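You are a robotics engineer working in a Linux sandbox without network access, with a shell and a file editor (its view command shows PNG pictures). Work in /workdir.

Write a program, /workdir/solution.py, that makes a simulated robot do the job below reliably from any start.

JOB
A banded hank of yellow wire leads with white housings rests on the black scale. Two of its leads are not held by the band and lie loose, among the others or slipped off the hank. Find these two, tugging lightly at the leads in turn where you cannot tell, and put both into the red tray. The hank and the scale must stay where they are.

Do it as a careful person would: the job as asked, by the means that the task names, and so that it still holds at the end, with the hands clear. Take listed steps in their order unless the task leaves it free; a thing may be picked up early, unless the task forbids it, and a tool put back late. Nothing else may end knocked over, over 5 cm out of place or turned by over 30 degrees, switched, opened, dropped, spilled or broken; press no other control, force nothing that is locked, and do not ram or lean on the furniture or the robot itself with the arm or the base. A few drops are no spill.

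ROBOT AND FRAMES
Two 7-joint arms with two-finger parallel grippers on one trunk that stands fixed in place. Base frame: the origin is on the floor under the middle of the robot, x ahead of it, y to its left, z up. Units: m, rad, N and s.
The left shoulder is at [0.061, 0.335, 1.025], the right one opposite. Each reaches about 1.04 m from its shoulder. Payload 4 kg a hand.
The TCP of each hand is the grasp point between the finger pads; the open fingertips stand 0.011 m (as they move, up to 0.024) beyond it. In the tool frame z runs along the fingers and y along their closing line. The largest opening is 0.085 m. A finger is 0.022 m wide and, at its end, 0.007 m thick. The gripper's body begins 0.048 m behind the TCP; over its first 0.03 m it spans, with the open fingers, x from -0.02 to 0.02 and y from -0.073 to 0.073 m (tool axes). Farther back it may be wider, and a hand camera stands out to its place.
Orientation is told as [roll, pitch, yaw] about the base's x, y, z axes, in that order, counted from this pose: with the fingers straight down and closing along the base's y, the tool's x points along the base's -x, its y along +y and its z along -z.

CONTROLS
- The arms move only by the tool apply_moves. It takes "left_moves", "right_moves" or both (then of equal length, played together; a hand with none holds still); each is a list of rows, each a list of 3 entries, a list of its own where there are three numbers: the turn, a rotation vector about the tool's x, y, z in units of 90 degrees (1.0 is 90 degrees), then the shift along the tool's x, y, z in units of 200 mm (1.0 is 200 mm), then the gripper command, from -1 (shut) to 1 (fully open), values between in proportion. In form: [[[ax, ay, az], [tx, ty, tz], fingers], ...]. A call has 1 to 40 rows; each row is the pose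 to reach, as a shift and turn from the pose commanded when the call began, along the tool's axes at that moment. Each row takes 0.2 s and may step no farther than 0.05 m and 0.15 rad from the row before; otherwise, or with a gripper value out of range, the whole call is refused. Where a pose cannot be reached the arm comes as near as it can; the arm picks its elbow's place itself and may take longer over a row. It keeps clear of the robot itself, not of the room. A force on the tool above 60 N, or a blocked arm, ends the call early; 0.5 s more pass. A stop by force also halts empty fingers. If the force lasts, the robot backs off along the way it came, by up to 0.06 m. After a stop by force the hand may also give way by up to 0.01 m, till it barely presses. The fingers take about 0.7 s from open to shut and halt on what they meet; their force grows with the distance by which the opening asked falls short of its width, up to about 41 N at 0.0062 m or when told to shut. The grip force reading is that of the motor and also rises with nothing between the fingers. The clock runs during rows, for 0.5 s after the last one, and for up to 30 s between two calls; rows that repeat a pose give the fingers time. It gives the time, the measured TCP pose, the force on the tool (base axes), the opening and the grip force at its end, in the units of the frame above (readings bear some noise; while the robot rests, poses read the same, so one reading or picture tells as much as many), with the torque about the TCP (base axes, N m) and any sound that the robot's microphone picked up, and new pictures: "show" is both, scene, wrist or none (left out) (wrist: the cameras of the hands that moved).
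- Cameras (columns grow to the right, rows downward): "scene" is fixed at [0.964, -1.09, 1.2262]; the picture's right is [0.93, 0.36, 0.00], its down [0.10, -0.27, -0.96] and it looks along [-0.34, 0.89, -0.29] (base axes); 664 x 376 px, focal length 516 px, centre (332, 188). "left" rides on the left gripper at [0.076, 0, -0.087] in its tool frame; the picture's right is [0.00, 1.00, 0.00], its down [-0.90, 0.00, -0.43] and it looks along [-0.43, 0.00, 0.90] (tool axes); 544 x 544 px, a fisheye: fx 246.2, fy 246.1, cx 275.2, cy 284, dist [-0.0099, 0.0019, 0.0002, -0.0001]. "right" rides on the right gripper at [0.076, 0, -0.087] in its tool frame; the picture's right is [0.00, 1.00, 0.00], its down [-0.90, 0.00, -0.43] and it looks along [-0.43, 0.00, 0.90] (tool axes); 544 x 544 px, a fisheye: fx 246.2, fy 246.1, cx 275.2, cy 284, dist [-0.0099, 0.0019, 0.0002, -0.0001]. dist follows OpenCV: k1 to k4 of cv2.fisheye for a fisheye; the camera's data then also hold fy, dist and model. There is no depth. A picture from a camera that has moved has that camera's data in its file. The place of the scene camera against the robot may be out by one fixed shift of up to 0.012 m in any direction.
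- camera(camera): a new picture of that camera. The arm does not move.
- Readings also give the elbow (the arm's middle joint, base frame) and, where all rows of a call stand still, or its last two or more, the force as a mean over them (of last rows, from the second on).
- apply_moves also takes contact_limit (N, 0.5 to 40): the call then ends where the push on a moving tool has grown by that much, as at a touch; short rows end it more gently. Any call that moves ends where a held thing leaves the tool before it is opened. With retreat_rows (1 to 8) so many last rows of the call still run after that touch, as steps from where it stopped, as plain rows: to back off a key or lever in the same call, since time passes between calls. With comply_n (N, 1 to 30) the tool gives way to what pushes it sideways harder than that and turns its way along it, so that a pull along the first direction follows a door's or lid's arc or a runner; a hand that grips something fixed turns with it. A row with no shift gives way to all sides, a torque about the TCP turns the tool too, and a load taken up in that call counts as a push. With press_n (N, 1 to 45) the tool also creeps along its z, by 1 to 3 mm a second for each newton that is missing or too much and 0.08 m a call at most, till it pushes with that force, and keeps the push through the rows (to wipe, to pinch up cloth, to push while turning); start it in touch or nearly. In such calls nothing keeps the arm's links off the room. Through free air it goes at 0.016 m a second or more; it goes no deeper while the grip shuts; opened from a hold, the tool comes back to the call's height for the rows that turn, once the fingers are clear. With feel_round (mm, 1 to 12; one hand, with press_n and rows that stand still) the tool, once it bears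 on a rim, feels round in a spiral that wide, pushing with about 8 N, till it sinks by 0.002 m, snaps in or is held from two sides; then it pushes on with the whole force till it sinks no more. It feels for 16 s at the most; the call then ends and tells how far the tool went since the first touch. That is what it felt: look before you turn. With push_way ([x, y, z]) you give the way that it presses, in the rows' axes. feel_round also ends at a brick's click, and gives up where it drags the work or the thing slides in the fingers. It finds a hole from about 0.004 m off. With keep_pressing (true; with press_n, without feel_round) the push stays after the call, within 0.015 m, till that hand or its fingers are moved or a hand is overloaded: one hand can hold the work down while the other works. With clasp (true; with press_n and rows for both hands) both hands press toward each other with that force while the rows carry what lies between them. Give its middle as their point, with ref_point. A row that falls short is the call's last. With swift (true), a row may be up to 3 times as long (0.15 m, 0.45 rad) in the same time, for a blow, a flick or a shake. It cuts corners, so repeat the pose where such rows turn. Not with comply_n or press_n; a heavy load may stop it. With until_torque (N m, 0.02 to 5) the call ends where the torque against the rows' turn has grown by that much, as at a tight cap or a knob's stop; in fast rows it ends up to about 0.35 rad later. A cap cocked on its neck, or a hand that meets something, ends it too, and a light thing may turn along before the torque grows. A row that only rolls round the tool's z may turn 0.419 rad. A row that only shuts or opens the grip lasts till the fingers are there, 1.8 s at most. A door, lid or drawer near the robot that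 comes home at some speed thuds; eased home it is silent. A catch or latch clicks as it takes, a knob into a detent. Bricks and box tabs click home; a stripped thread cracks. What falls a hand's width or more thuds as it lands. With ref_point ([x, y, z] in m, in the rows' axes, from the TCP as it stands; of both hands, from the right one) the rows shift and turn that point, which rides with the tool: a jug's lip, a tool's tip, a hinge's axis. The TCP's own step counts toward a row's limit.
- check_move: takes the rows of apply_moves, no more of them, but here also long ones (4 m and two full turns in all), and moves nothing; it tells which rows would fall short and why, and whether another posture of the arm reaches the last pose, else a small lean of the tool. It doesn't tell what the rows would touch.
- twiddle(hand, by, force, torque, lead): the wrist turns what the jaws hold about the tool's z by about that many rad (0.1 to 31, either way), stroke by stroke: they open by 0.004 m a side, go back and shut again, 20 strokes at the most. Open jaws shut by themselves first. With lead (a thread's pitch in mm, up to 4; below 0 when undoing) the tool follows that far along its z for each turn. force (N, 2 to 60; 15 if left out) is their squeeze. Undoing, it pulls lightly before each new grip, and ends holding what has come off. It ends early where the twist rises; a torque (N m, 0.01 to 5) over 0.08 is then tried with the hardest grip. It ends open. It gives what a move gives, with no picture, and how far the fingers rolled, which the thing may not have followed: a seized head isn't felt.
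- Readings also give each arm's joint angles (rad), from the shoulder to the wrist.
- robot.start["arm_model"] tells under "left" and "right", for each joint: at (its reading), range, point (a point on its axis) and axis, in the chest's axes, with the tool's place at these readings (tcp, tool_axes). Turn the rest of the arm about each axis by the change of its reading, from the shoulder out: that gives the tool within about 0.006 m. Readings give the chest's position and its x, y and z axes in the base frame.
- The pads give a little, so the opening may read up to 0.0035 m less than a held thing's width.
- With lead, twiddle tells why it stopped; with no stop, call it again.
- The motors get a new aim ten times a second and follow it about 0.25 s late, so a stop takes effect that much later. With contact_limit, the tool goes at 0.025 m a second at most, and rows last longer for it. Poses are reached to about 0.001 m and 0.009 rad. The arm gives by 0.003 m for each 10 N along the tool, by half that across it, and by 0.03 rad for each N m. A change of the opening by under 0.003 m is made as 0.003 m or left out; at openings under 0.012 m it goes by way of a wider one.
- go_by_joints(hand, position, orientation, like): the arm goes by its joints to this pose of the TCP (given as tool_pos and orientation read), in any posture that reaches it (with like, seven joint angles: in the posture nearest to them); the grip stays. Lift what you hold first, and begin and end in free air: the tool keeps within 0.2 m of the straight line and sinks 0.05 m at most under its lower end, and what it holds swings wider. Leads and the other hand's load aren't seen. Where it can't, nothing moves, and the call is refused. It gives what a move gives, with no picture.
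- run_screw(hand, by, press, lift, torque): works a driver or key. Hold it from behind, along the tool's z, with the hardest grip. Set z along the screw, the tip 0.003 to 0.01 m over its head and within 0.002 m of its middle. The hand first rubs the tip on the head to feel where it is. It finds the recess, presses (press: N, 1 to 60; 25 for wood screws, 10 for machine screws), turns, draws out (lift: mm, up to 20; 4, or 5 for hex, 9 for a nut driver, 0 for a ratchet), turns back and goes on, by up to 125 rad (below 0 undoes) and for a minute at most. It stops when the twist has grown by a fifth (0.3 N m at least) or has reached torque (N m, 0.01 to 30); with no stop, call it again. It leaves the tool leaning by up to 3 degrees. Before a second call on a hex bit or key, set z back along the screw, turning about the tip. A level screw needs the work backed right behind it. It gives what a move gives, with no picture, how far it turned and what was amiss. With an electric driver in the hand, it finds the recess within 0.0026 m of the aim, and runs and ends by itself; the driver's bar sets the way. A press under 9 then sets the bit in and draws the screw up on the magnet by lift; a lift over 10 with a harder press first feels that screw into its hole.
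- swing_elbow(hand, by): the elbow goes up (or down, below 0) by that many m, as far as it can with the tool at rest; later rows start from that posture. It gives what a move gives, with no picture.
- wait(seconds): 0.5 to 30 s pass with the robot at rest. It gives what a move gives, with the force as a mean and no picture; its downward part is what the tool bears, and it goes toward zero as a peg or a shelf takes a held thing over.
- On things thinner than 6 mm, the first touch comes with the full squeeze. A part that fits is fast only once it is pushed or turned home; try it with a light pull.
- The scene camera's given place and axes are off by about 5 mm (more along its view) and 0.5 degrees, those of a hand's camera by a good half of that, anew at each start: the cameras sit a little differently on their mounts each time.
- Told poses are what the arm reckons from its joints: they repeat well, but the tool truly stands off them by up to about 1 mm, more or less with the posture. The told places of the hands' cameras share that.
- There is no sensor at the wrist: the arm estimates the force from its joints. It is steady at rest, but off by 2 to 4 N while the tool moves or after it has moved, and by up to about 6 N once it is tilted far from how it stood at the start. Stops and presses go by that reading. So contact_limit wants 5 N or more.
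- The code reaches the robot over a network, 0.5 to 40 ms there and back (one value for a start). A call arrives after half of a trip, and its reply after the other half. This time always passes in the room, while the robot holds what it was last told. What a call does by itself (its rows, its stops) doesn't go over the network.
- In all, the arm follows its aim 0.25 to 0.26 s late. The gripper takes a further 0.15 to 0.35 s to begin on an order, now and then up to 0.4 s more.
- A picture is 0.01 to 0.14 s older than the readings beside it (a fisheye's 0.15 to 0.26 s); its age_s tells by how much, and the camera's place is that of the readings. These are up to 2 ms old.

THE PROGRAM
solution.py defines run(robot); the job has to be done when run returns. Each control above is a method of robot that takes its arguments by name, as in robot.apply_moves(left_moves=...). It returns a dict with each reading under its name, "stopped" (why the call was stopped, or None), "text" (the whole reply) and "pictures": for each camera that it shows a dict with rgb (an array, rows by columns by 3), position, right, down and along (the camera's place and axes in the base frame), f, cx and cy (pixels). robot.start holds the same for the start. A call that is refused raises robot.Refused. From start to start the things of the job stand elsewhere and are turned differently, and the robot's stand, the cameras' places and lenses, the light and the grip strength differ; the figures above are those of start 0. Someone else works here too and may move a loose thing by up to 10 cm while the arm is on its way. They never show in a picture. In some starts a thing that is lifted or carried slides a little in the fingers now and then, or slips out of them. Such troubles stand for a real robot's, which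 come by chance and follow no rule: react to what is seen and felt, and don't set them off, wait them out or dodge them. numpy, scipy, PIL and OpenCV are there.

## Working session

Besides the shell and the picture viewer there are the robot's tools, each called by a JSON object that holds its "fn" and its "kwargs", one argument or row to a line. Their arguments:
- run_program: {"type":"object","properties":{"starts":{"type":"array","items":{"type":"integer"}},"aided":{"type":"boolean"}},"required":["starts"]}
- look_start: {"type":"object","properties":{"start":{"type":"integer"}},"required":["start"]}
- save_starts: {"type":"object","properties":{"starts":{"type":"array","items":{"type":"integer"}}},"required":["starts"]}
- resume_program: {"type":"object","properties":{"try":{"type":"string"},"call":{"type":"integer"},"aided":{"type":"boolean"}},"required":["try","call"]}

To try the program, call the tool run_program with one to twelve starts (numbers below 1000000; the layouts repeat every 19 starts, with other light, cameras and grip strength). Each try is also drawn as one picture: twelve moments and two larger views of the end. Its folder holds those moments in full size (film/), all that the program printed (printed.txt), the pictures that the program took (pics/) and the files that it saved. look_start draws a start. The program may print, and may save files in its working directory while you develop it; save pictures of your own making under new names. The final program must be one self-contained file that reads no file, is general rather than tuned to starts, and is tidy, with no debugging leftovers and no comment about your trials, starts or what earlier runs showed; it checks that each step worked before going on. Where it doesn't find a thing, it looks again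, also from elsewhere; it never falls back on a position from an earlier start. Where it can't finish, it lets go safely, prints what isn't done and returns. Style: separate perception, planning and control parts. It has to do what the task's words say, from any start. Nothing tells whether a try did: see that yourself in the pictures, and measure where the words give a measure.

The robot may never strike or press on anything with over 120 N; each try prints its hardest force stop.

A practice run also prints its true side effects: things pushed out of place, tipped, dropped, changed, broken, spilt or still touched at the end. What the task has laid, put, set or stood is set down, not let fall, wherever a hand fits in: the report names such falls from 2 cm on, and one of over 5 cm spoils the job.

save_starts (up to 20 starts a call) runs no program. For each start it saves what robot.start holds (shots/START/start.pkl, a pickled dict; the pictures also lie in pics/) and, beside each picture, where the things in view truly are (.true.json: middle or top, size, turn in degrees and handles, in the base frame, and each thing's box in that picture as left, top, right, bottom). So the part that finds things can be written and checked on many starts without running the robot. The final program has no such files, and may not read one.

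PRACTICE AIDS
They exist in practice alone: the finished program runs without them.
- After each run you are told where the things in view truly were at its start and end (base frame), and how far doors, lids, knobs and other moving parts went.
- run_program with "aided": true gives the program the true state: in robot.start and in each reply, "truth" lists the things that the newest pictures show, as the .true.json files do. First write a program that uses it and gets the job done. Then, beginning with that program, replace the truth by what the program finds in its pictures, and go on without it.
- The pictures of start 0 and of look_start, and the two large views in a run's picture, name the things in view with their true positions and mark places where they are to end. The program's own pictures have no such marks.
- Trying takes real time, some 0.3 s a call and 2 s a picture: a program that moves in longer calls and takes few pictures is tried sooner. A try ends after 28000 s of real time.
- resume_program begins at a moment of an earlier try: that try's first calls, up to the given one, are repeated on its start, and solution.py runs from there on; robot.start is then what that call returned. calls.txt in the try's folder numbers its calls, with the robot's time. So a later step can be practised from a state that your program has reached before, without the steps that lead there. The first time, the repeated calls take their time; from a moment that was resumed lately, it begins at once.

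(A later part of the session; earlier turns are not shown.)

View /workdir/pics/m.png

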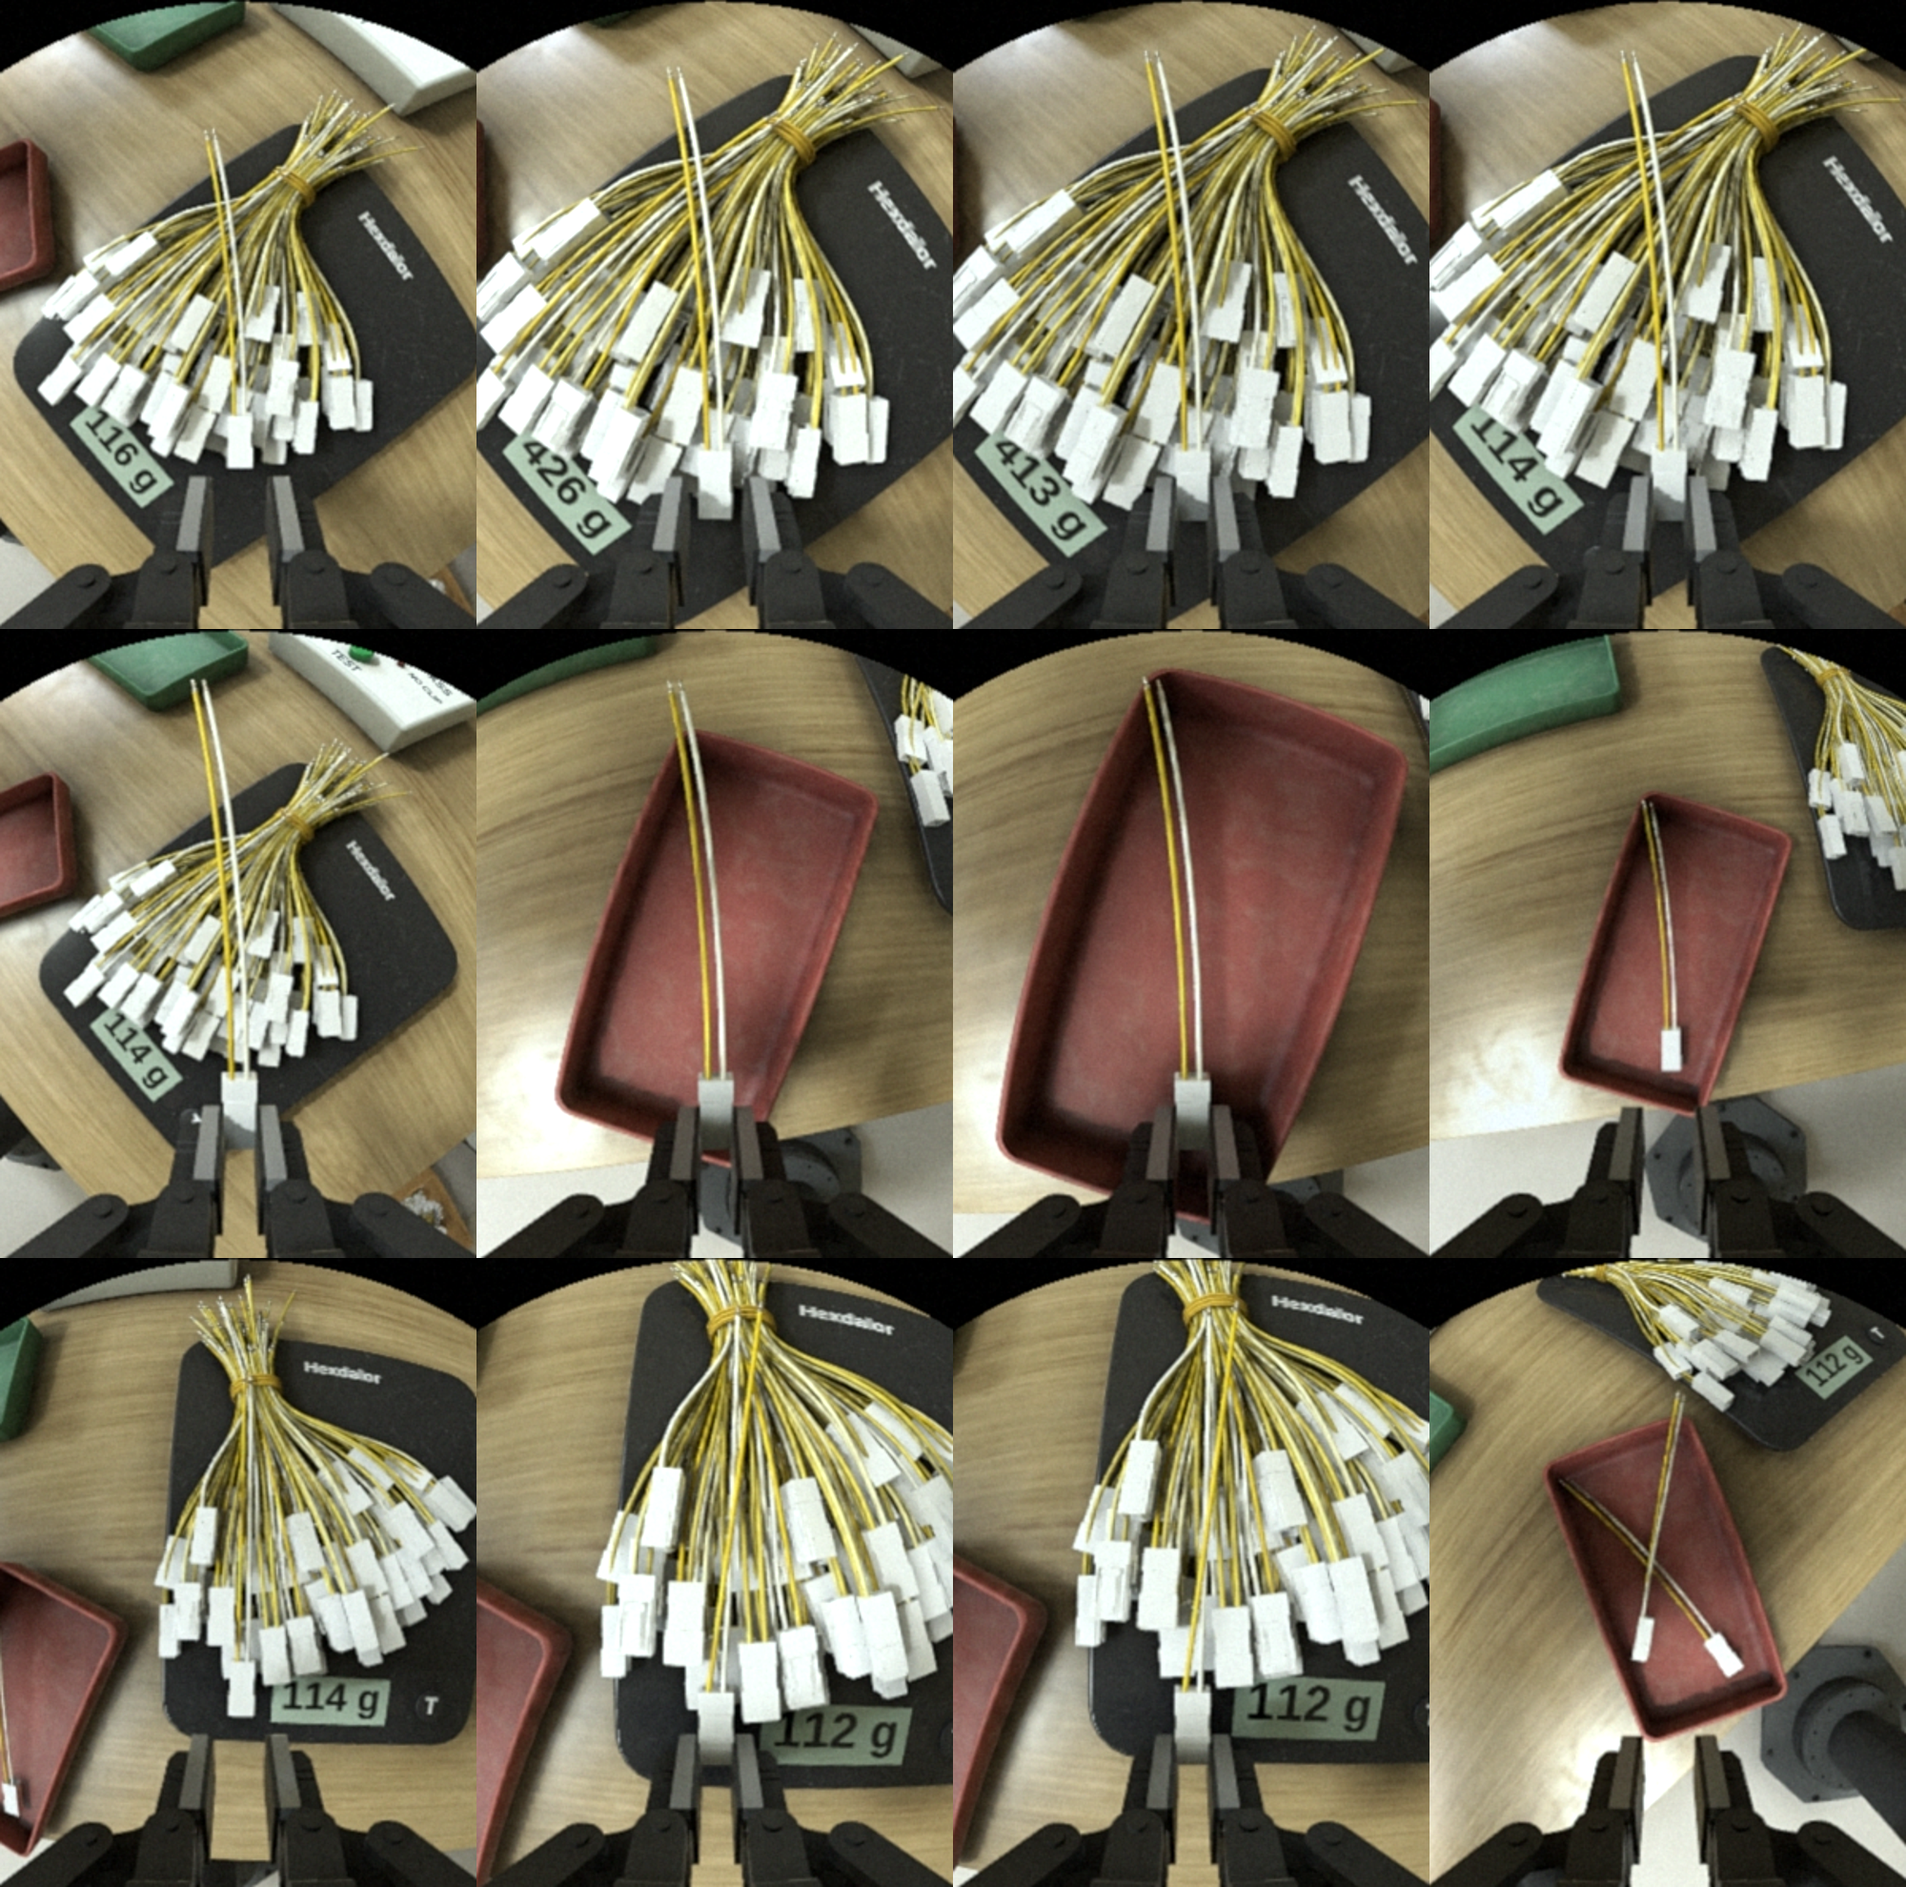

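View /workdir/pics/m2.png

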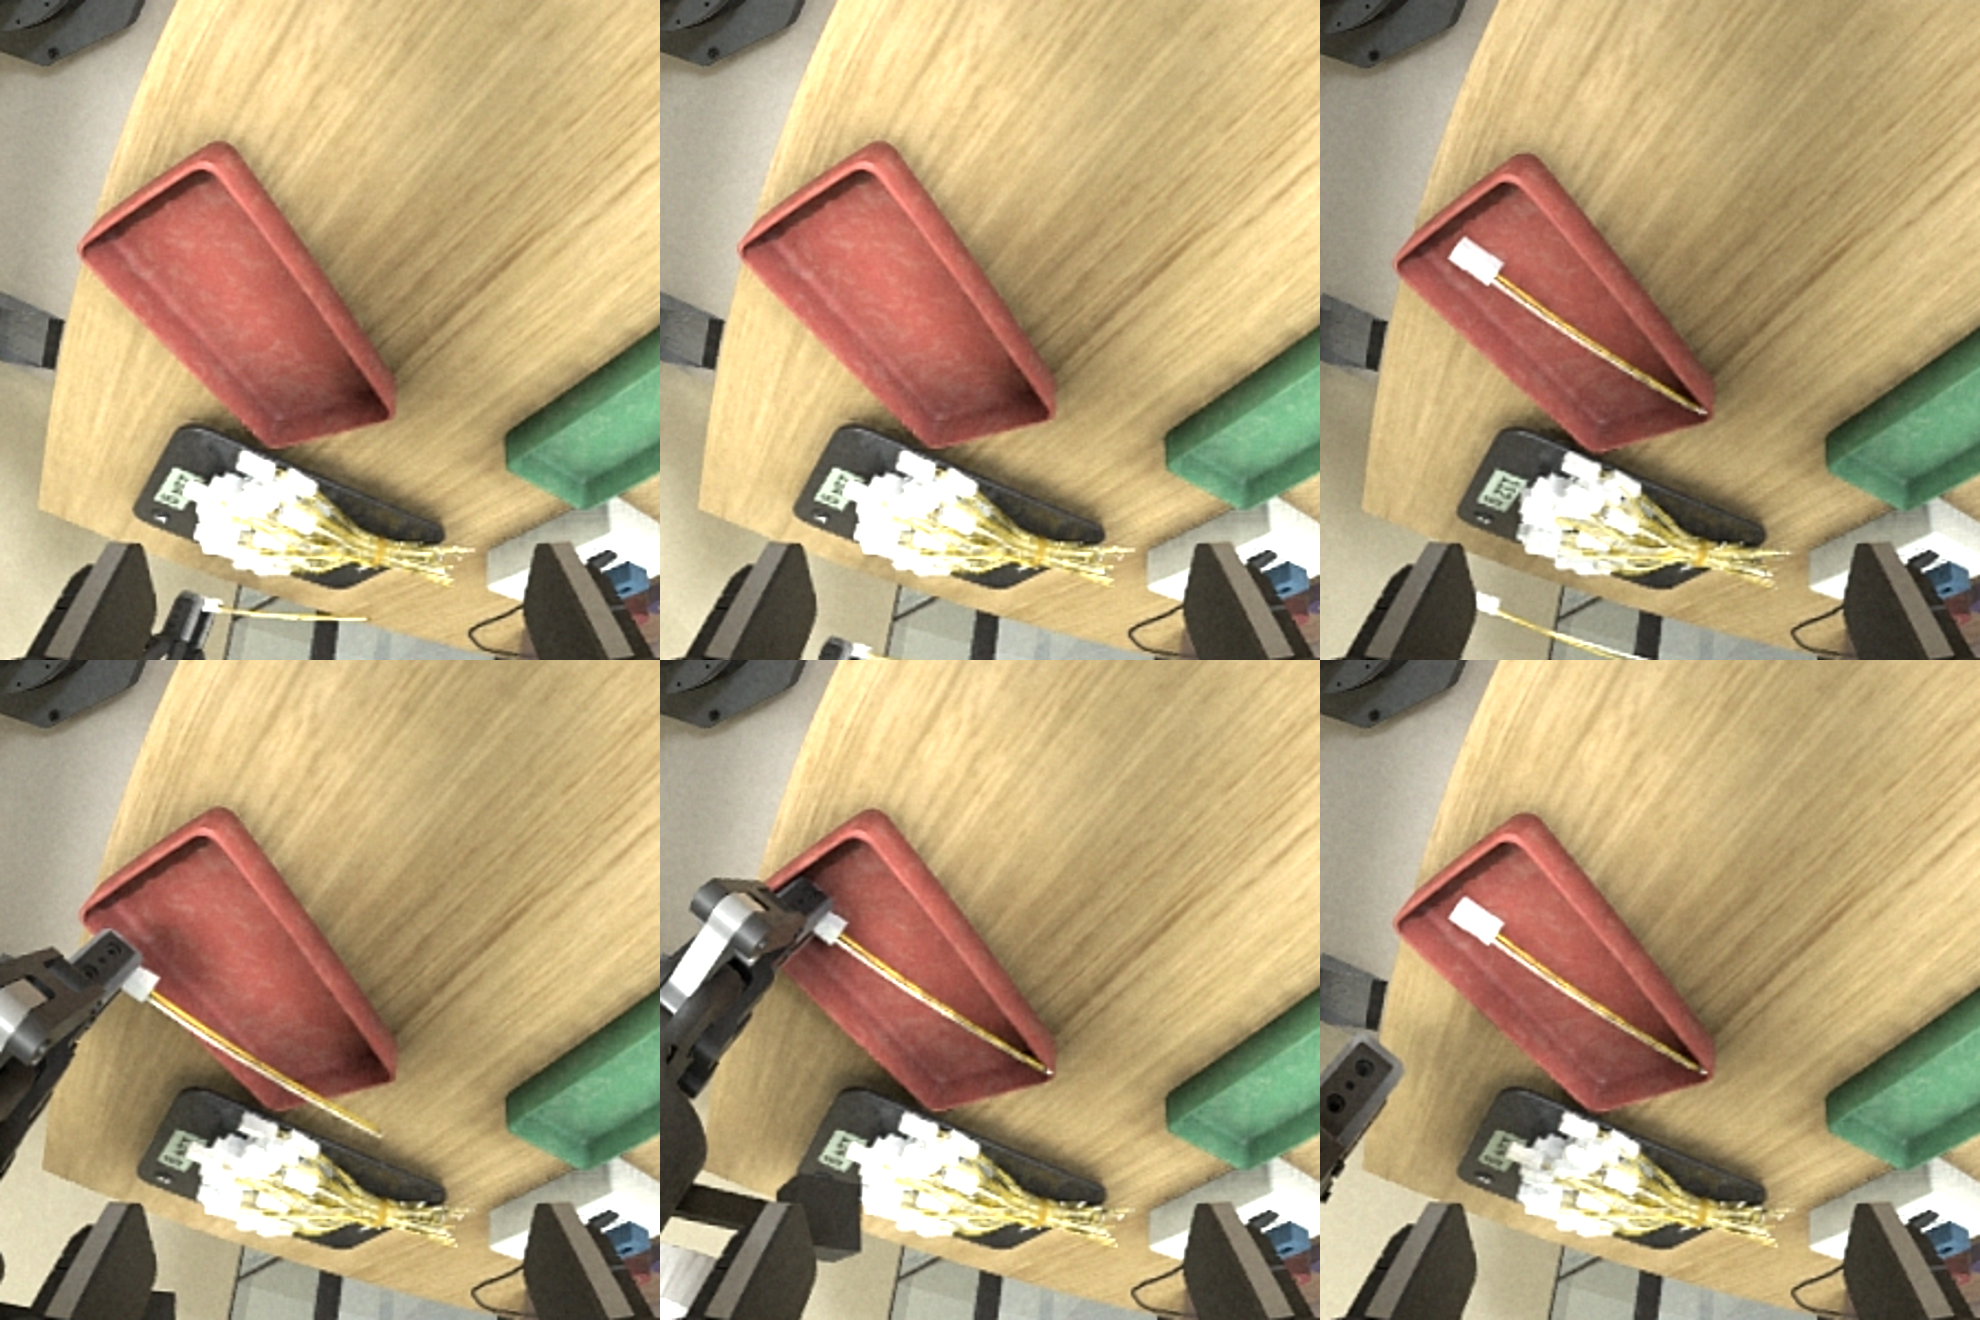

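```bash
cd /workdir; cat > dev/base.py <<'E'
import numpy as np, pickle
from scipy.spatial.transform import Rotation as Rot
UP=np.array([0,0,1.])
DOWN = np.diag([-1.0, 1.0, -1.0])
CAM=np.array([0.076,0,-0.087])
SH=np.array([0.06,-0.334,1.025])
def frame(rpy): return Rot.from_euler('xyz', rpy).as_matrix() @ DOWN
def att(heading,pitch=0,roll=0):
    return Rot.from_euler('ZYX',[heading,-pitch,roll]).as_matrix()@np.diag([1.,-1,-1])
def reach(p,R): return np.linalg.norm(p-0.31*R[:,2]-SH)
def lean(point,offset,heading,pitch0,wroll=3):
    best=None
    for pitch in np.arange(-0.3,0.61,0.05):
        for roll in np.arange(-0.5,0.51,0.05):
            R=att(heading,pitch,roll); p=point-R@offset
            c=(pitch-pitch0)**2+wroll*roll**2+100*max(0,reach(p,R)-0.72)
            if best is None or c<best[0]: best=(c,p,R)
    return best[1:]
class Arm:
    def __init__(s, robot, hand):
        s.robot, s.hand = robot, hand
        s.note(robot.start); s.g = 1.0; s.log=[]
    def note(s,r):
        s.last=r
        s.p = np.array(r[s.hand+'_tool_pos']); s.R = frame(r[s.hand+'_orientation']); s.w=r[s.hand+'_opening']
    def go(s, p=None, R=None, w=None, step=0.04, turn=0.13, hold=0, tag='', **kw):
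        p = s.p if p is None else np.array(p, float); R = s.R if R is None else R
        if w is not None: s.g=w/0.085*2-1
        rv = Rot.from_matrix(s.R.T @ R).as_rotvec(); d = s.R.T @ (p - s.p)
        q7=s.last[s.hand+'_joint angles'][6]
        if s.hand=='right' and abs(q7-rv[2])>3.0 and abs(rv[2])>1:
            s.go(s.p,s.R@Rot.from_rotvec([0,0,-np.sign(rv[2])*2]).as_matrix()); return s.go(p,R,None,step,turn,hold,tag,**kw)
        n = max(1, int(np.ceil(max(np.linalg.norm(d)/step, np.linalg.norm(rv)/turn))))
        if n+hold > 40:
            s.go(s.p+(p-s.p)/2, s.R@Rot.from_rotvec(rv/2).as_matrix(), None, step, turn)
            return s.go(p,R,None,step,turn,hold,tag,**kw)
        rows = [[list(rv*k/n/(np.pi/2)), list(d*k/n/0.2), s.g] for k in list(range(1, n+1))+[n]*hold]
        r = s.robot.apply_moves(**{s.hand+'_moves': rows}, **kw)
        s.note(r)
        e=np.linalg.norm(s.p-p); ea=Rot.from_matrix(s.R.T@R).magnitude()
        if r['stopped'] or e>0.003 or ea>0.03: print('!!',tag,r['time'],round(e,4),round(ea,3),round(reach(p,R),3),r[s.hand+'_joint angles'],(r['stopped'] or '')[:90])
        if r.get('pictures',{}).get(s.hand): s.log.append(dict(tag=tag,pic=r['pictures'][s.hand],p=s.p,R=s.R,w=s.w,truth=r.get('truth'),t=r['time']))
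        return r
def show(r,tag):
    print(tag,r['time'],r['right_tool_pos'],'F',r['right_ft_force'],'open',r['right_opening'],'|',' '.join(f"{t['name'][:4]}{t['centre']}{t['yaw']:.0f}/{t['tilt']}" for t in r.get('truth') or [] if t['name'].startswith(('flex','banded','rework')) and t['centre'][1]<0.33))
    return r
def named(r,n): return [t for t in r['truth'] if t['name'].startswith(n)]
def survey(a,h,tag):
    for dx,dy,hd in [(-0.07,-0.05,0.6),(-0.085,0,0),(-0.07,0.05,-0.6),(-0.02,0.07,-0.8),(0.03,0.045,-0.3),(-0.02,0,0),(0.04,-0.01,0),(0.025,-0.055,0.5),(-0.025,-0.075,1.2)]:
        p,R=lean(np.array([h[0]+dx,h[1]+dy,0.935]),CAM,hd,0.12,1)
        low=min((p+R@np.array([sx*0.011,sy*0.05,0.011]))[2] for sx in(-1,1) for sy in(-1,1))
        a.go(p+UP*(0.82-low),R,0.085,hold=2,show='wrist',tag=tag)
E
cat dev/base.py > solution.py; cat >> solution.py <<'E'
def run(robot):
    a=Arm(robot,'right'); b=Arm(robot,'left')
    try: job(robot,a,b)
    finally: pickle.dump(a.log,open('views.pkl','wb'))
def job(robot,a,b):
    b.go([0.32,0.55,1.05],frame([0,0,0.6]))
    for y in (-0.22,0.06,-0.08):
        p,R=lean(np.array([0.58+(0.05 if y==-0.08 else 0),y,1.08]),CAM,0,0.4,1)
        r=show(a.go(p,R,hold=2,show='wrist',tag='over'),'over')
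    c=np.array(named(r,'parts scale')[0]['centre'])
    survey(a,c+[0.01,0.01,0],'survey')
    done=0
    for attempt in range(5):
        p,R=lean(np.array([c[0]-0.1,c[1]+0.08,1.02]),CAM,0,0.3,1)
        r=show(a.go(p,R,hold=2,show='wrist',tag='high'),'high')
        tray=named(r,'rework')[0]
        L=sorted([l for l in named(r,'flex') if l['centre'][1]<0.33 and np.linalg.norm(np.subtract(l['centre'],tray['centre']))>0.085],key=lambda t:-t['centre'][2])
        if not L: break
        l=L[0]
        if l['centre'][2]<0.785 or done: survey(a,np.array(l['centre'])+[0.06,0,0],'resurvey%d'%attempt)
        for k in range(3):
            h=np.array(l['centre']); yaw=np.radians(l['yaw']+90); u=np.array([np.cos(yaw),np.sin(yaw),0])
            on=h[2]>0.78
            tip=h+[0,0,-0.002]-(0.012 if on else 0)*u
            p,R=lean(tip,np.array([0,0,0.024]),yaw,0.2 if on else 0,10)
            a.go(p+UP*0.06,R,0.018)
            r=show(a.go(p+UP*0.03,R,hold=2,show='wrist',tag='hover'),'hover')
            l=min(named(r,'flex'),key=lambda t:np.linalg.norm(t['centre']-h))
            if np.linalg.norm(l['centre']-h)<0.002: break
        a.go(p+UP*0.012,R)
        show(a.go(p,R,contact_limit=6,tag='down'),'down')
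        show(a.go(p,R,0,hold=3,show='wrist',tag='shut'),'shut')
        r=show(a.go(p-0.008*u+UP*0.002,R,step=0.004,hold=1,show='wrist',tag='tug'),'tug')
        if not r['stopped']: r=show(a.go(p-0.012*u+UP*0.04,R,step=0.01,hold=1,show='wrist',tag='lift'),'lift')
        if not r['stopped'] and a.w>0.004:
          for k in range(3):
            opts=[]
            for flip in (0,np.pi):
                ax=np.radians(tray['yaw'])+flip; ty=ax+(0.33 if done==0 else -0.33)
                u=np.array([np.cos(ty),np.sin(ty),0])
                tip=np.array(tray['centre'])-0.061*u; tip[2]=0.7575
                q,Q=lean(tip,np.array([0,0,0.024]),ty,0.2,0.2)
                opts.append((np.linalg.norm(tip-SH),q,Q))
            _,q,Q=min(opts,key=lambda o:o[0])
            r=show(a.go([q[0],q[1],0.85],Q,step=0.02,hold=1,show='wrist',tag='carry'),'carry')
            if r['stopped']: break
            r=show(a.go([q[0],q[1],0.815],Q,step=0.01,hold=4,show='wrist',tag='low'),'low')
            t2=named(r,'rework')[0]; moved=np.linalg.norm(np.subtract(t2['centre'],tray['centre'])); tray=t2
            if r['stopped'] or moved<0.002: break
          if not r['stopped']:
            show(a.go(q,Q,contact_limit=6,show='wrist',tag='set'),'set')
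            done+=1
        a.go(w=0.017,hold=2)
        show(a.go(a.p+UP*0.07,hold=2,show='wrist',tag='up'),'up')
E
```

```text
(no output)
```

{"fn": "run_program", "kwargs": {
  "starts": [0,1,2,3,4,5,6,7,8,9,10,17],
  "aided": true
}}

```text
start 0: the program ran to its end; ended at 92 s after 49 calls; force stops 0; side effects: none; picture: runs/006_start0/film.png
truly, at the start (base frame, m): flexible wire lead middle [0.672, -0.189, 0.792], turned -38.0 degrees; rework tray middle [0.572, 0.069, 0.763], turned -142.0 degrees; flexible wire lead middle [0.624, -0.114, 0.788], turned -87.0 degrees; banded lead hank middle [0.735, -0.15, 0.787], turned -90.0 degrees; parts scale middle [0.7, -0.16, 0.759], turned -90.0 degrees; parts scale tare button middle [0.614, -0.215, 0.769], slid to -0.0 (shut 0.0, open 0.002); pass tray middle [0.803, 0.103, 0.763], turned -90.0 degrees; checker power switch middle [0.888, 0.003, 0.791], turned to -12.0 degrees (shut -12.0, open 12.0)
truly, at the end (base frame, m): flexible wire lead middle [0.544, 0.029, 0.759], turned -35.0 degrees; rework tray middle [0.572, 0.069, 0.763], turned -142.0 degrees; flexible wire lead middle [0.526, 0.051, 0.759], turned -70.0 degrees; banded lead hank middle [0.735, -0.15, 0.787], turned -90.0 degrees; parts scale middle [0.7, -0.16, 0.759], turned -90.0 degrees; parts scale tare button middle [0.614, -0.215, 0.769], slid to -0.0 (shut 0.0, open 0.002); pass tray middle [0.803, 0.103, 0.763], turned -90.0 degrees; checker test key middle [0.888, -0.035, 0.794], slid to -0.0 (shut 0.0, open 0.003); checker power switch middle [0.888, 0.003, 0.791], turned to -12.0 degrees (shut -12.0, open 12.0); clip checker middle [0.915, -0.035, 0.778], turned -90.0 degrees
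truly, parts that move: parts scale tare button slides from 0 (shut) to 2 (open) mm: -0 at the start, -0 to -0 on the way, -0 at the end; checker power switch turns from -12 (shut) to 12 (open) degrees: -12 at the start, -12 to -12 on the way, -12 at the end; checker test key slides from 0 (shut) to 3 (open) mm: -0 at the start, -0 to -0 on the way, -0 at the end
.4, 0.5, 0.9] open 0.0108 | flex[0.546, 0.028, 0.759]-34/86 rewo[0.572, 0.069, 0.763]-141/0 flex[0.624, -0.114, 0.788]-87/88 band[0.735, -0.15, 0.787]-90/0
up 53.4 [0.5358, 0.0143, 0.8509] F [-0.6, 0.5, 0.7] open 0.0168 | flex[0.547, 0.026, 0.759]-33/86 rewo[0.574, 0.067, 0.763]-140/0 flex[0.624, -0.114, 0.788]-87/88 band[0.735, -0.15, 0.787]-90/0
high 56.0 [0.5531, -0.08, 0.9154] F [0.0, 0.2, 1.3] open 0.0168 | flex[0.547, 0.026, 0.759]-33/86 rewo[0.574, 0.067, 0.763]-140/0 flex[0.624, -0.114, 0.788]-87/88 band[0.735, -0.15, 0.787]-90/0
hover 75.2 [0.6065, -0.1142, 0.8387] F [0.5, 0.5, 0.0] open 0.0176 | flex[0.547, 0.026, 0.759]-33/86 rewo[0.574, 0.067, 0.763]-140/0 flex[0.624, -0.114, 0.788]-87/88 band[0.735, -0.15, 0.787]-90/0
down 76.9 [0.6059, -0.1153, 0.8095] F [0.3, -0.8, 1.8] open 0.0176 | flex[0.547, 0.026, 0.759]-33/86 rewo[0.574, 0.067, 0.763]-140/0 flex[0.624, -0.114, 0.788]-87/88 band[0.735, -0.15, 0.787]-90/0
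shut 78.2 [0.6076, -0.1149, 0.8099] F [-0.7, 0.1, 1.6] open 0.0108 | flex[0.547, 0.026, 0.759]-33/86 rewo[0.574, 0.067, 0.763]-140/0 flex[0.624, -0.114, 0.788]-87/88 band[0.735, -0.15, 0.787]-90/0
tug 79.5 [0.5997, -0.1145, 0.8111] F [0.7, -0.8, 0.5] open 0.0108 | flex[0.547, 0.026, 0.759]-33/86 rewo[0.574, 0.067, 0.763]-140/0 flex[0.616, -0.114, 0.789]-87/88 band[0.735, -0.15, 0.787]-90/0
lift 81.1 [0.5954, -0.1162, 0.8499] F [1.1, -0.5, 0.1] open 0.0108 | flex[0.547, 0.026, 0.759]-33/86 rewo[0.574, 0.067, 0.763]-140/0 flex[0.611, -0.115, 0.828]-87/88 band[0.735, -0.15, 0.787]-90/0
carry 83.6 [0.5116, 0.0439, 0.8497] F [-0.6, 0.1, -0.2] open 0.0108 | flex[0.547, 0.026, 0.759]-33/86 rewo[0.574, 0.067, 0.763]-140/0 flex[0.527, 0.049, 0.828]-69/88 band[0.735, -0.15, 0.787]-90/0
low 85.8 [0.5133, 0.0427, 0.8151] F [-0.9, 0.3, 1.5] open 0.0108 | flex[0.547, 0.026, 0.759]-33/86 rewo[0.574, 0.067, 0.763]-140/0 flex[0.528, 0.049, 0.793]-69/87 band[0.735, -0.15, 0.787]-90/0
set 87.7 [0.5123, 0.0434, 0.7806] F [-0.1, 0.5, 0.0] open 0.0108 | flex[0.546, 0.027, 0.759]-34/87 rewo[0.573, 0.068, 0.763]-140/0 flex[0.527, 0.049, 0.759]-69/88 band[0.735, -0.15, 0.787]-90/0
up 90.5 [0.5126, 0.0438, 0.8514] F [0.7, 0.8, 1.1] open 0.0168 | flex[0.544, 0.029, 0.759]-35/87 rewo[0.572, 0.069, 0.763]-142/0 flex[0.526, 0.051, 0.759]-70/88 band[0.735, -0.15, 0.787]-90/0
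high 92.3 [0.553, -0.0803, 0.9134] F [-0.4, 1.4, 1.4] open 0.0168 | flex[0.544, 0.029, 0.759]-35/87 rewo[0.572, 0.069, 0.763]-142/0 flex[0.526, 0.051, 0.759]-70/88 band[0.735, -0.15, 0.787]-90/0

start 1: the program ran to its end; ended at 94 s after 49 calls; force stops 0; side effects: none; picture: runs/006_start1/film.png
truly, at the start (base frame, m): flexible wire lead middle [0.722, -0.139, 0.792], turned -38.0 degrees; rework tray middle [0.684, 0.087, 0.763], turned 95.0 degrees; flexible wire lead middle [0.674, -0.064, 0.788], turned -87.0 degrees; banded lead hank middle [0.785, -0.1, 0.787], turned -90.0 degrees; parts scale middle [0.75, -0.11, 0.759], turned -90.0 degrees; parts scale tare button middle [0.664, -0.165, 0.769], slid to -0.0 (shut 0.0, open 0.002)
truly, at the end (base frame, m): flexible wire lead middle [0.762, 0.086, 0.759], turned 19.0 degrees; rework tray middle [0.743, 0.129, 0.763], turned 91.0 degrees; flexible wire lead middle [0.732, 0.083, 0.759], turned -17.0 degrees; banded lead hank middle [0.785, -0.1, 0.787], turned -90.0 degrees; parts scale middle [0.75, -0.11, 0.759], turned -90.0 degrees; parts scale tare button middle [0.664, -0.165, 0.769], slid to -0.0 (shut 0.0, open 0.002); pass tray middle [0.853, 0.153, 0.763], turned -90.0 degrees; checker test key middle [0.938, 0.015, 0.794], slid to -0.0 (shut 0.0, open 0.003); checker power switch middle [0.938, 0.053, 0.791], turned to -12.0 degrees (shut -12.0, open 12.0); clip checker middle [0.965, 0.015, 0.778], turned -90.0 degrees
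truly, parts that move: parts scale tare button slides from 0 (shut) to 2 (open) mm: -0 at the start, -0 to -0 on the way, -0 at the end; checker power switch turns from -12 (shut) to 12 (open) degrees: -12 at the start, -12 to -12 on the way, -12 at the end; checker test key slides from 0 (shut) to 3 (open) mm: -0 at the start, -0 to -0 on the way, -0 at the end
0.785, -0.1, 0.787]-90/0
set 49.6 [0.7646, 0.0673, 0.7812] F [1.1, 1.0, 3.0] open 0.0109 | flex[0.765, 0.086, 0.762]18/86 rewo[0.747, 0.131, 0.763]93/0 flex[0.674, -0.064, 0.788]-87/88 band[0.785, -0.1, 0.787]-90/0
up 52.3 [0.7658, 0.0675, 0.8507] F [0.2, -0.2, -0.8] open 0.0168 | flex[0.767, 0.087, 0.759]21/87 rewo[0.748, 0.13, 0.763]93/0 flex[0.674, -0.064, 0.788]-87/88 band[0.785, -0.1, 0.787]-90/0
high 56.2 [0.6033, -0.0311, 0.9137] F [1.0, 0.8, -0.2] open 0.0168 | flex[0.767, 0.087, 0.759]21/87 rewo[0.748, 0.13, 0.763]93/0 flex[0.674, -0.064, 0.788]-87/88 band[0.785, -0.1, 0.787]-90/0
hover 75.5 [0.6566, -0.0636, 0.8393] F [0.9, 0.8, -1.0] open 0.0179 | flex[0.767, 0.087, 0.759]21/87 rewo[0.748, 0.13, 0.763]93/0 flex[0.674, -0.064, 0.788]-87/88 band[0.785, -0.1, 0.787]-90/0
down 77.3 [0.6571, -0.0647, 0.8087] F [1.1, 0.4, 0.0] open 0.0179 | flex[0.767, 0.087, 0.759]21/87 rewo[0.748, 0.13, 0.763]93/0 flex[0.674, -0.064, 0.788]-87/88 band[0.785, -0.1, 0.787]-90/0
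shut 78.7 [0.6571, -0.0645, 0.8094] F [1.6, 0.2, -0.3] open 0.0109 | flex[0.767, 0.087, 0.759]21/87 rewo[0.748, 0.13, 0.763]93/0 flex[0.674, -0.064, 0.789]-86/87 band[0.785, -0.1, 0.787]-90/0
tug 80.0 [0.6488, -0.066, 0.8116] F [1.5, 1.2, -0.6] open 0.0109 | flex[0.767, 0.087, 0.759]21/87 rewo[0.748, 0.13, 0.763]93/0 flex[0.666, -0.065, 0.791]-87/88 band[0.785, -0.1, 0.787]-90/0
lift 81.5 [0.6456, -0.0656, 0.85] F [0.7, 0.3, -1.1] open 0.0109 | flex[0.767, 0.087, 0.759]21/87 rewo[0.748, 0.13, 0.763]93/0 flex[0.663, -0.065, 0.829]-86/87 band[0.785, -0.1, 0.787]-90/0
carry 84.4 [0.7282, 0.0675, 0.8494] F [0.3, 0.4, -0.6] open 0.0109 | flex[0.767, 0.087, 0.759]21/87 rewo[0.748, 0.13, 0.763]93/0 flex[0.735, 0.083, 0.829]-17/88 band[0.785, -0.1, 0.787]-90/0
low 86.6 [0.7275, 0.0673, 0.8149] F [0.6, 0.9, 0.0] open 0.0109 | flex[0.767, 0.087, 0.759]21/87 rewo[0.748, 0.13, 0.763]93/0 flex[0.734, 0.083, 0.794]-17/88 band[0.785, -0.1, 0.787]-90/0
set 88.5 [0.7276, 0.067, 0.7812] F [0.5, 0.7, 0.7] open 0.0109 | flex[0.765, 0.086, 0.759]21/87 rewo[0.746, 0.13, 0.763]92/0 flex[0.735, 0.083, 0.76]-17/88 band[0.785, -0.1, 0.787]-90/0
up 91.3 [0.7278, 0.0678, 0.8516] F [-0.8, 0.8, -0.7] open 0.0168 | flex[0.762, 0.086, 0.759]19/87 rewo[0.743, 0.129, 0.763]91/0 flex[0.732, 0.083, 0.759]-17/87 band[0.785, -0.1, 0.787]-90/0
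high 94.3 [0.6033, -0.0306, 0.9143] F [1.7, 0.6, -1.2] open 0.0168 | flex[0.762, 0.086, 0.759]19/87 rewo[0.743, 0.129, 0.763]91/0 flex[0.732, 0.083, 0.759]-17/87 band[0.785, -0.1, 0.787]-90/0

start 2: the program ran to its end; ended at 95 s after 49 calls; force stops 0; side effects: none; picture: runs/006_start2/film.png
truly, at the start (base frame, m): flexible wire lead middle [0.772, -0.189, 0.792], turned -38.0 degrees; rework tray middle [0.714, 0.046, 0.763], turned -41.0 degrees; flexible wire lead middle [0.724, -0.114, 0.788], turned -87.0 degrees; banded lead hank middle [0.835, -0.15, 0.787], turned -90.0 degrees; parts scale middle [0.8, -0.16, 0.759], turned -90.0 degrees; parts scale tare button middle [0.714, -0.215, 0.769], slid to -0.0 (shut 0.0, open 0.002)
truly, at the end (base frame, m): flexible wire lead middle [0.708, 0.119, 0.759], turned -54.0 degrees; rework tray middle [0.751, 0.098, 0.763], turned -43.0 degrees; flexible wire lead middle [0.781, 0.062, 0.76], turned 29.0 degrees; banded lead hank middle [0.835, -0.15, 0.787], turned -90.0 degrees; parts scale middle [0.8, -0.16, 0.759], turned -90.0 degrees; parts scale tare button middle [0.714, -0.215, 0.769], slid to -0.0 (shut 0.0, open 0.002); pass tray middle [0.903, 0.103, 0.763], turned -90.0 degrees; checker test key middle [0.988, -0.035, 0.794], slid to -0.0 (shut 0.0, open 0.003); checker power switch middle [0.988, 0.003, 0.791], turned to -12.0 degrees (shut -12.0, open 12.0); clip checker middle [1.015, -0.035, 0.778], turned -90.0 degrees
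truly, parts that move: parts scale tare button slides from 0 (shut) to 2 (open) mm: -0 at the start, -0 to -0 on the way, -0 at the end; checker test key slides from 0 (shut) to 3 (open) mm: -0 at the start, -0 to -0 on the way, -0 at the end; checker power switch turns from -12 (shut) to 12 (open) degrees: -12 at the start, -12 to -12 on the way, -12 at the end
, -0.2, 1.1] open 0.0109 | flex[0.715, 0.128, 0.761]-112/85 rewo[0.758, 0.108, 0.763]-40/0 flex[0.724, -0.114, 0.788]-87/88 band[0.835, -0.15, 0.787]-90/0
up 52.5 [0.6967, 0.1317, 0.8506] F [0.1, 1.0, 0.2] open 0.0167 | flex[0.713, 0.126, 0.759]-112/83 rewo[0.756, 0.105, 0.763]-39/0 flex[0.724, -0.114, 0.788]-87/88 band[0.835, -0.15, 0.787]-90/0
high 54.7 [0.6528, -0.079, 0.9141] F [-0.5, 1.2, -0.4] open 0.0167 | flex[0.713, 0.126, 0.759]-112/83 rewo[0.756, 0.105, 0.763]-39/0 flex[0.724, -0.114, 0.788]-87/88 band[0.835, -0.15, 0.787]-90/0
hover 74.0 [0.7064, -0.1156, 0.8386] F [-2.0, 1.5, -1.6] open 0.0177 | flex[0.713, 0.126, 0.759]-112/83 rewo[0.756, 0.105, 0.763]-39/0 flex[0.724, -0.114, 0.788]-87/88 band[0.835, -0.15, 0.787]-90/0
down 75.9 [0.707, -0.1157, 0.8089] F [-0.9, 0.4, -0.9] open 0.0177 | flex[0.713, 0.126, 0.759]-112/83 rewo[0.756, 0.105, 0.763]-39/0 flex[0.724, -0.114, 0.788]-87/88 band[0.835, -0.15, 0.787]-90/0
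shut 77.2 [0.7077, -0.1147, 0.8102] F [-2.1, 0.4, -1.9] open 0.0109 | flex[0.713, 0.126, 0.759]-112/83 rewo[0.756, 0.105, 0.763]-39/0 flex[0.724, -0.114, 0.789]-87/88 band[0.835, -0.15, 0.787]-90/0
tug 78.5 [0.6992, -0.115, 0.8115] F [0.5, 1.1, -2.2] open 0.0109 | flex[0.713, 0.126, 0.759]-112/83 rewo[0.756, 0.105, 0.763]-39/0 flex[0.716, -0.114, 0.79]-87/88 band[0.835, -0.15, 0.787]-90/0
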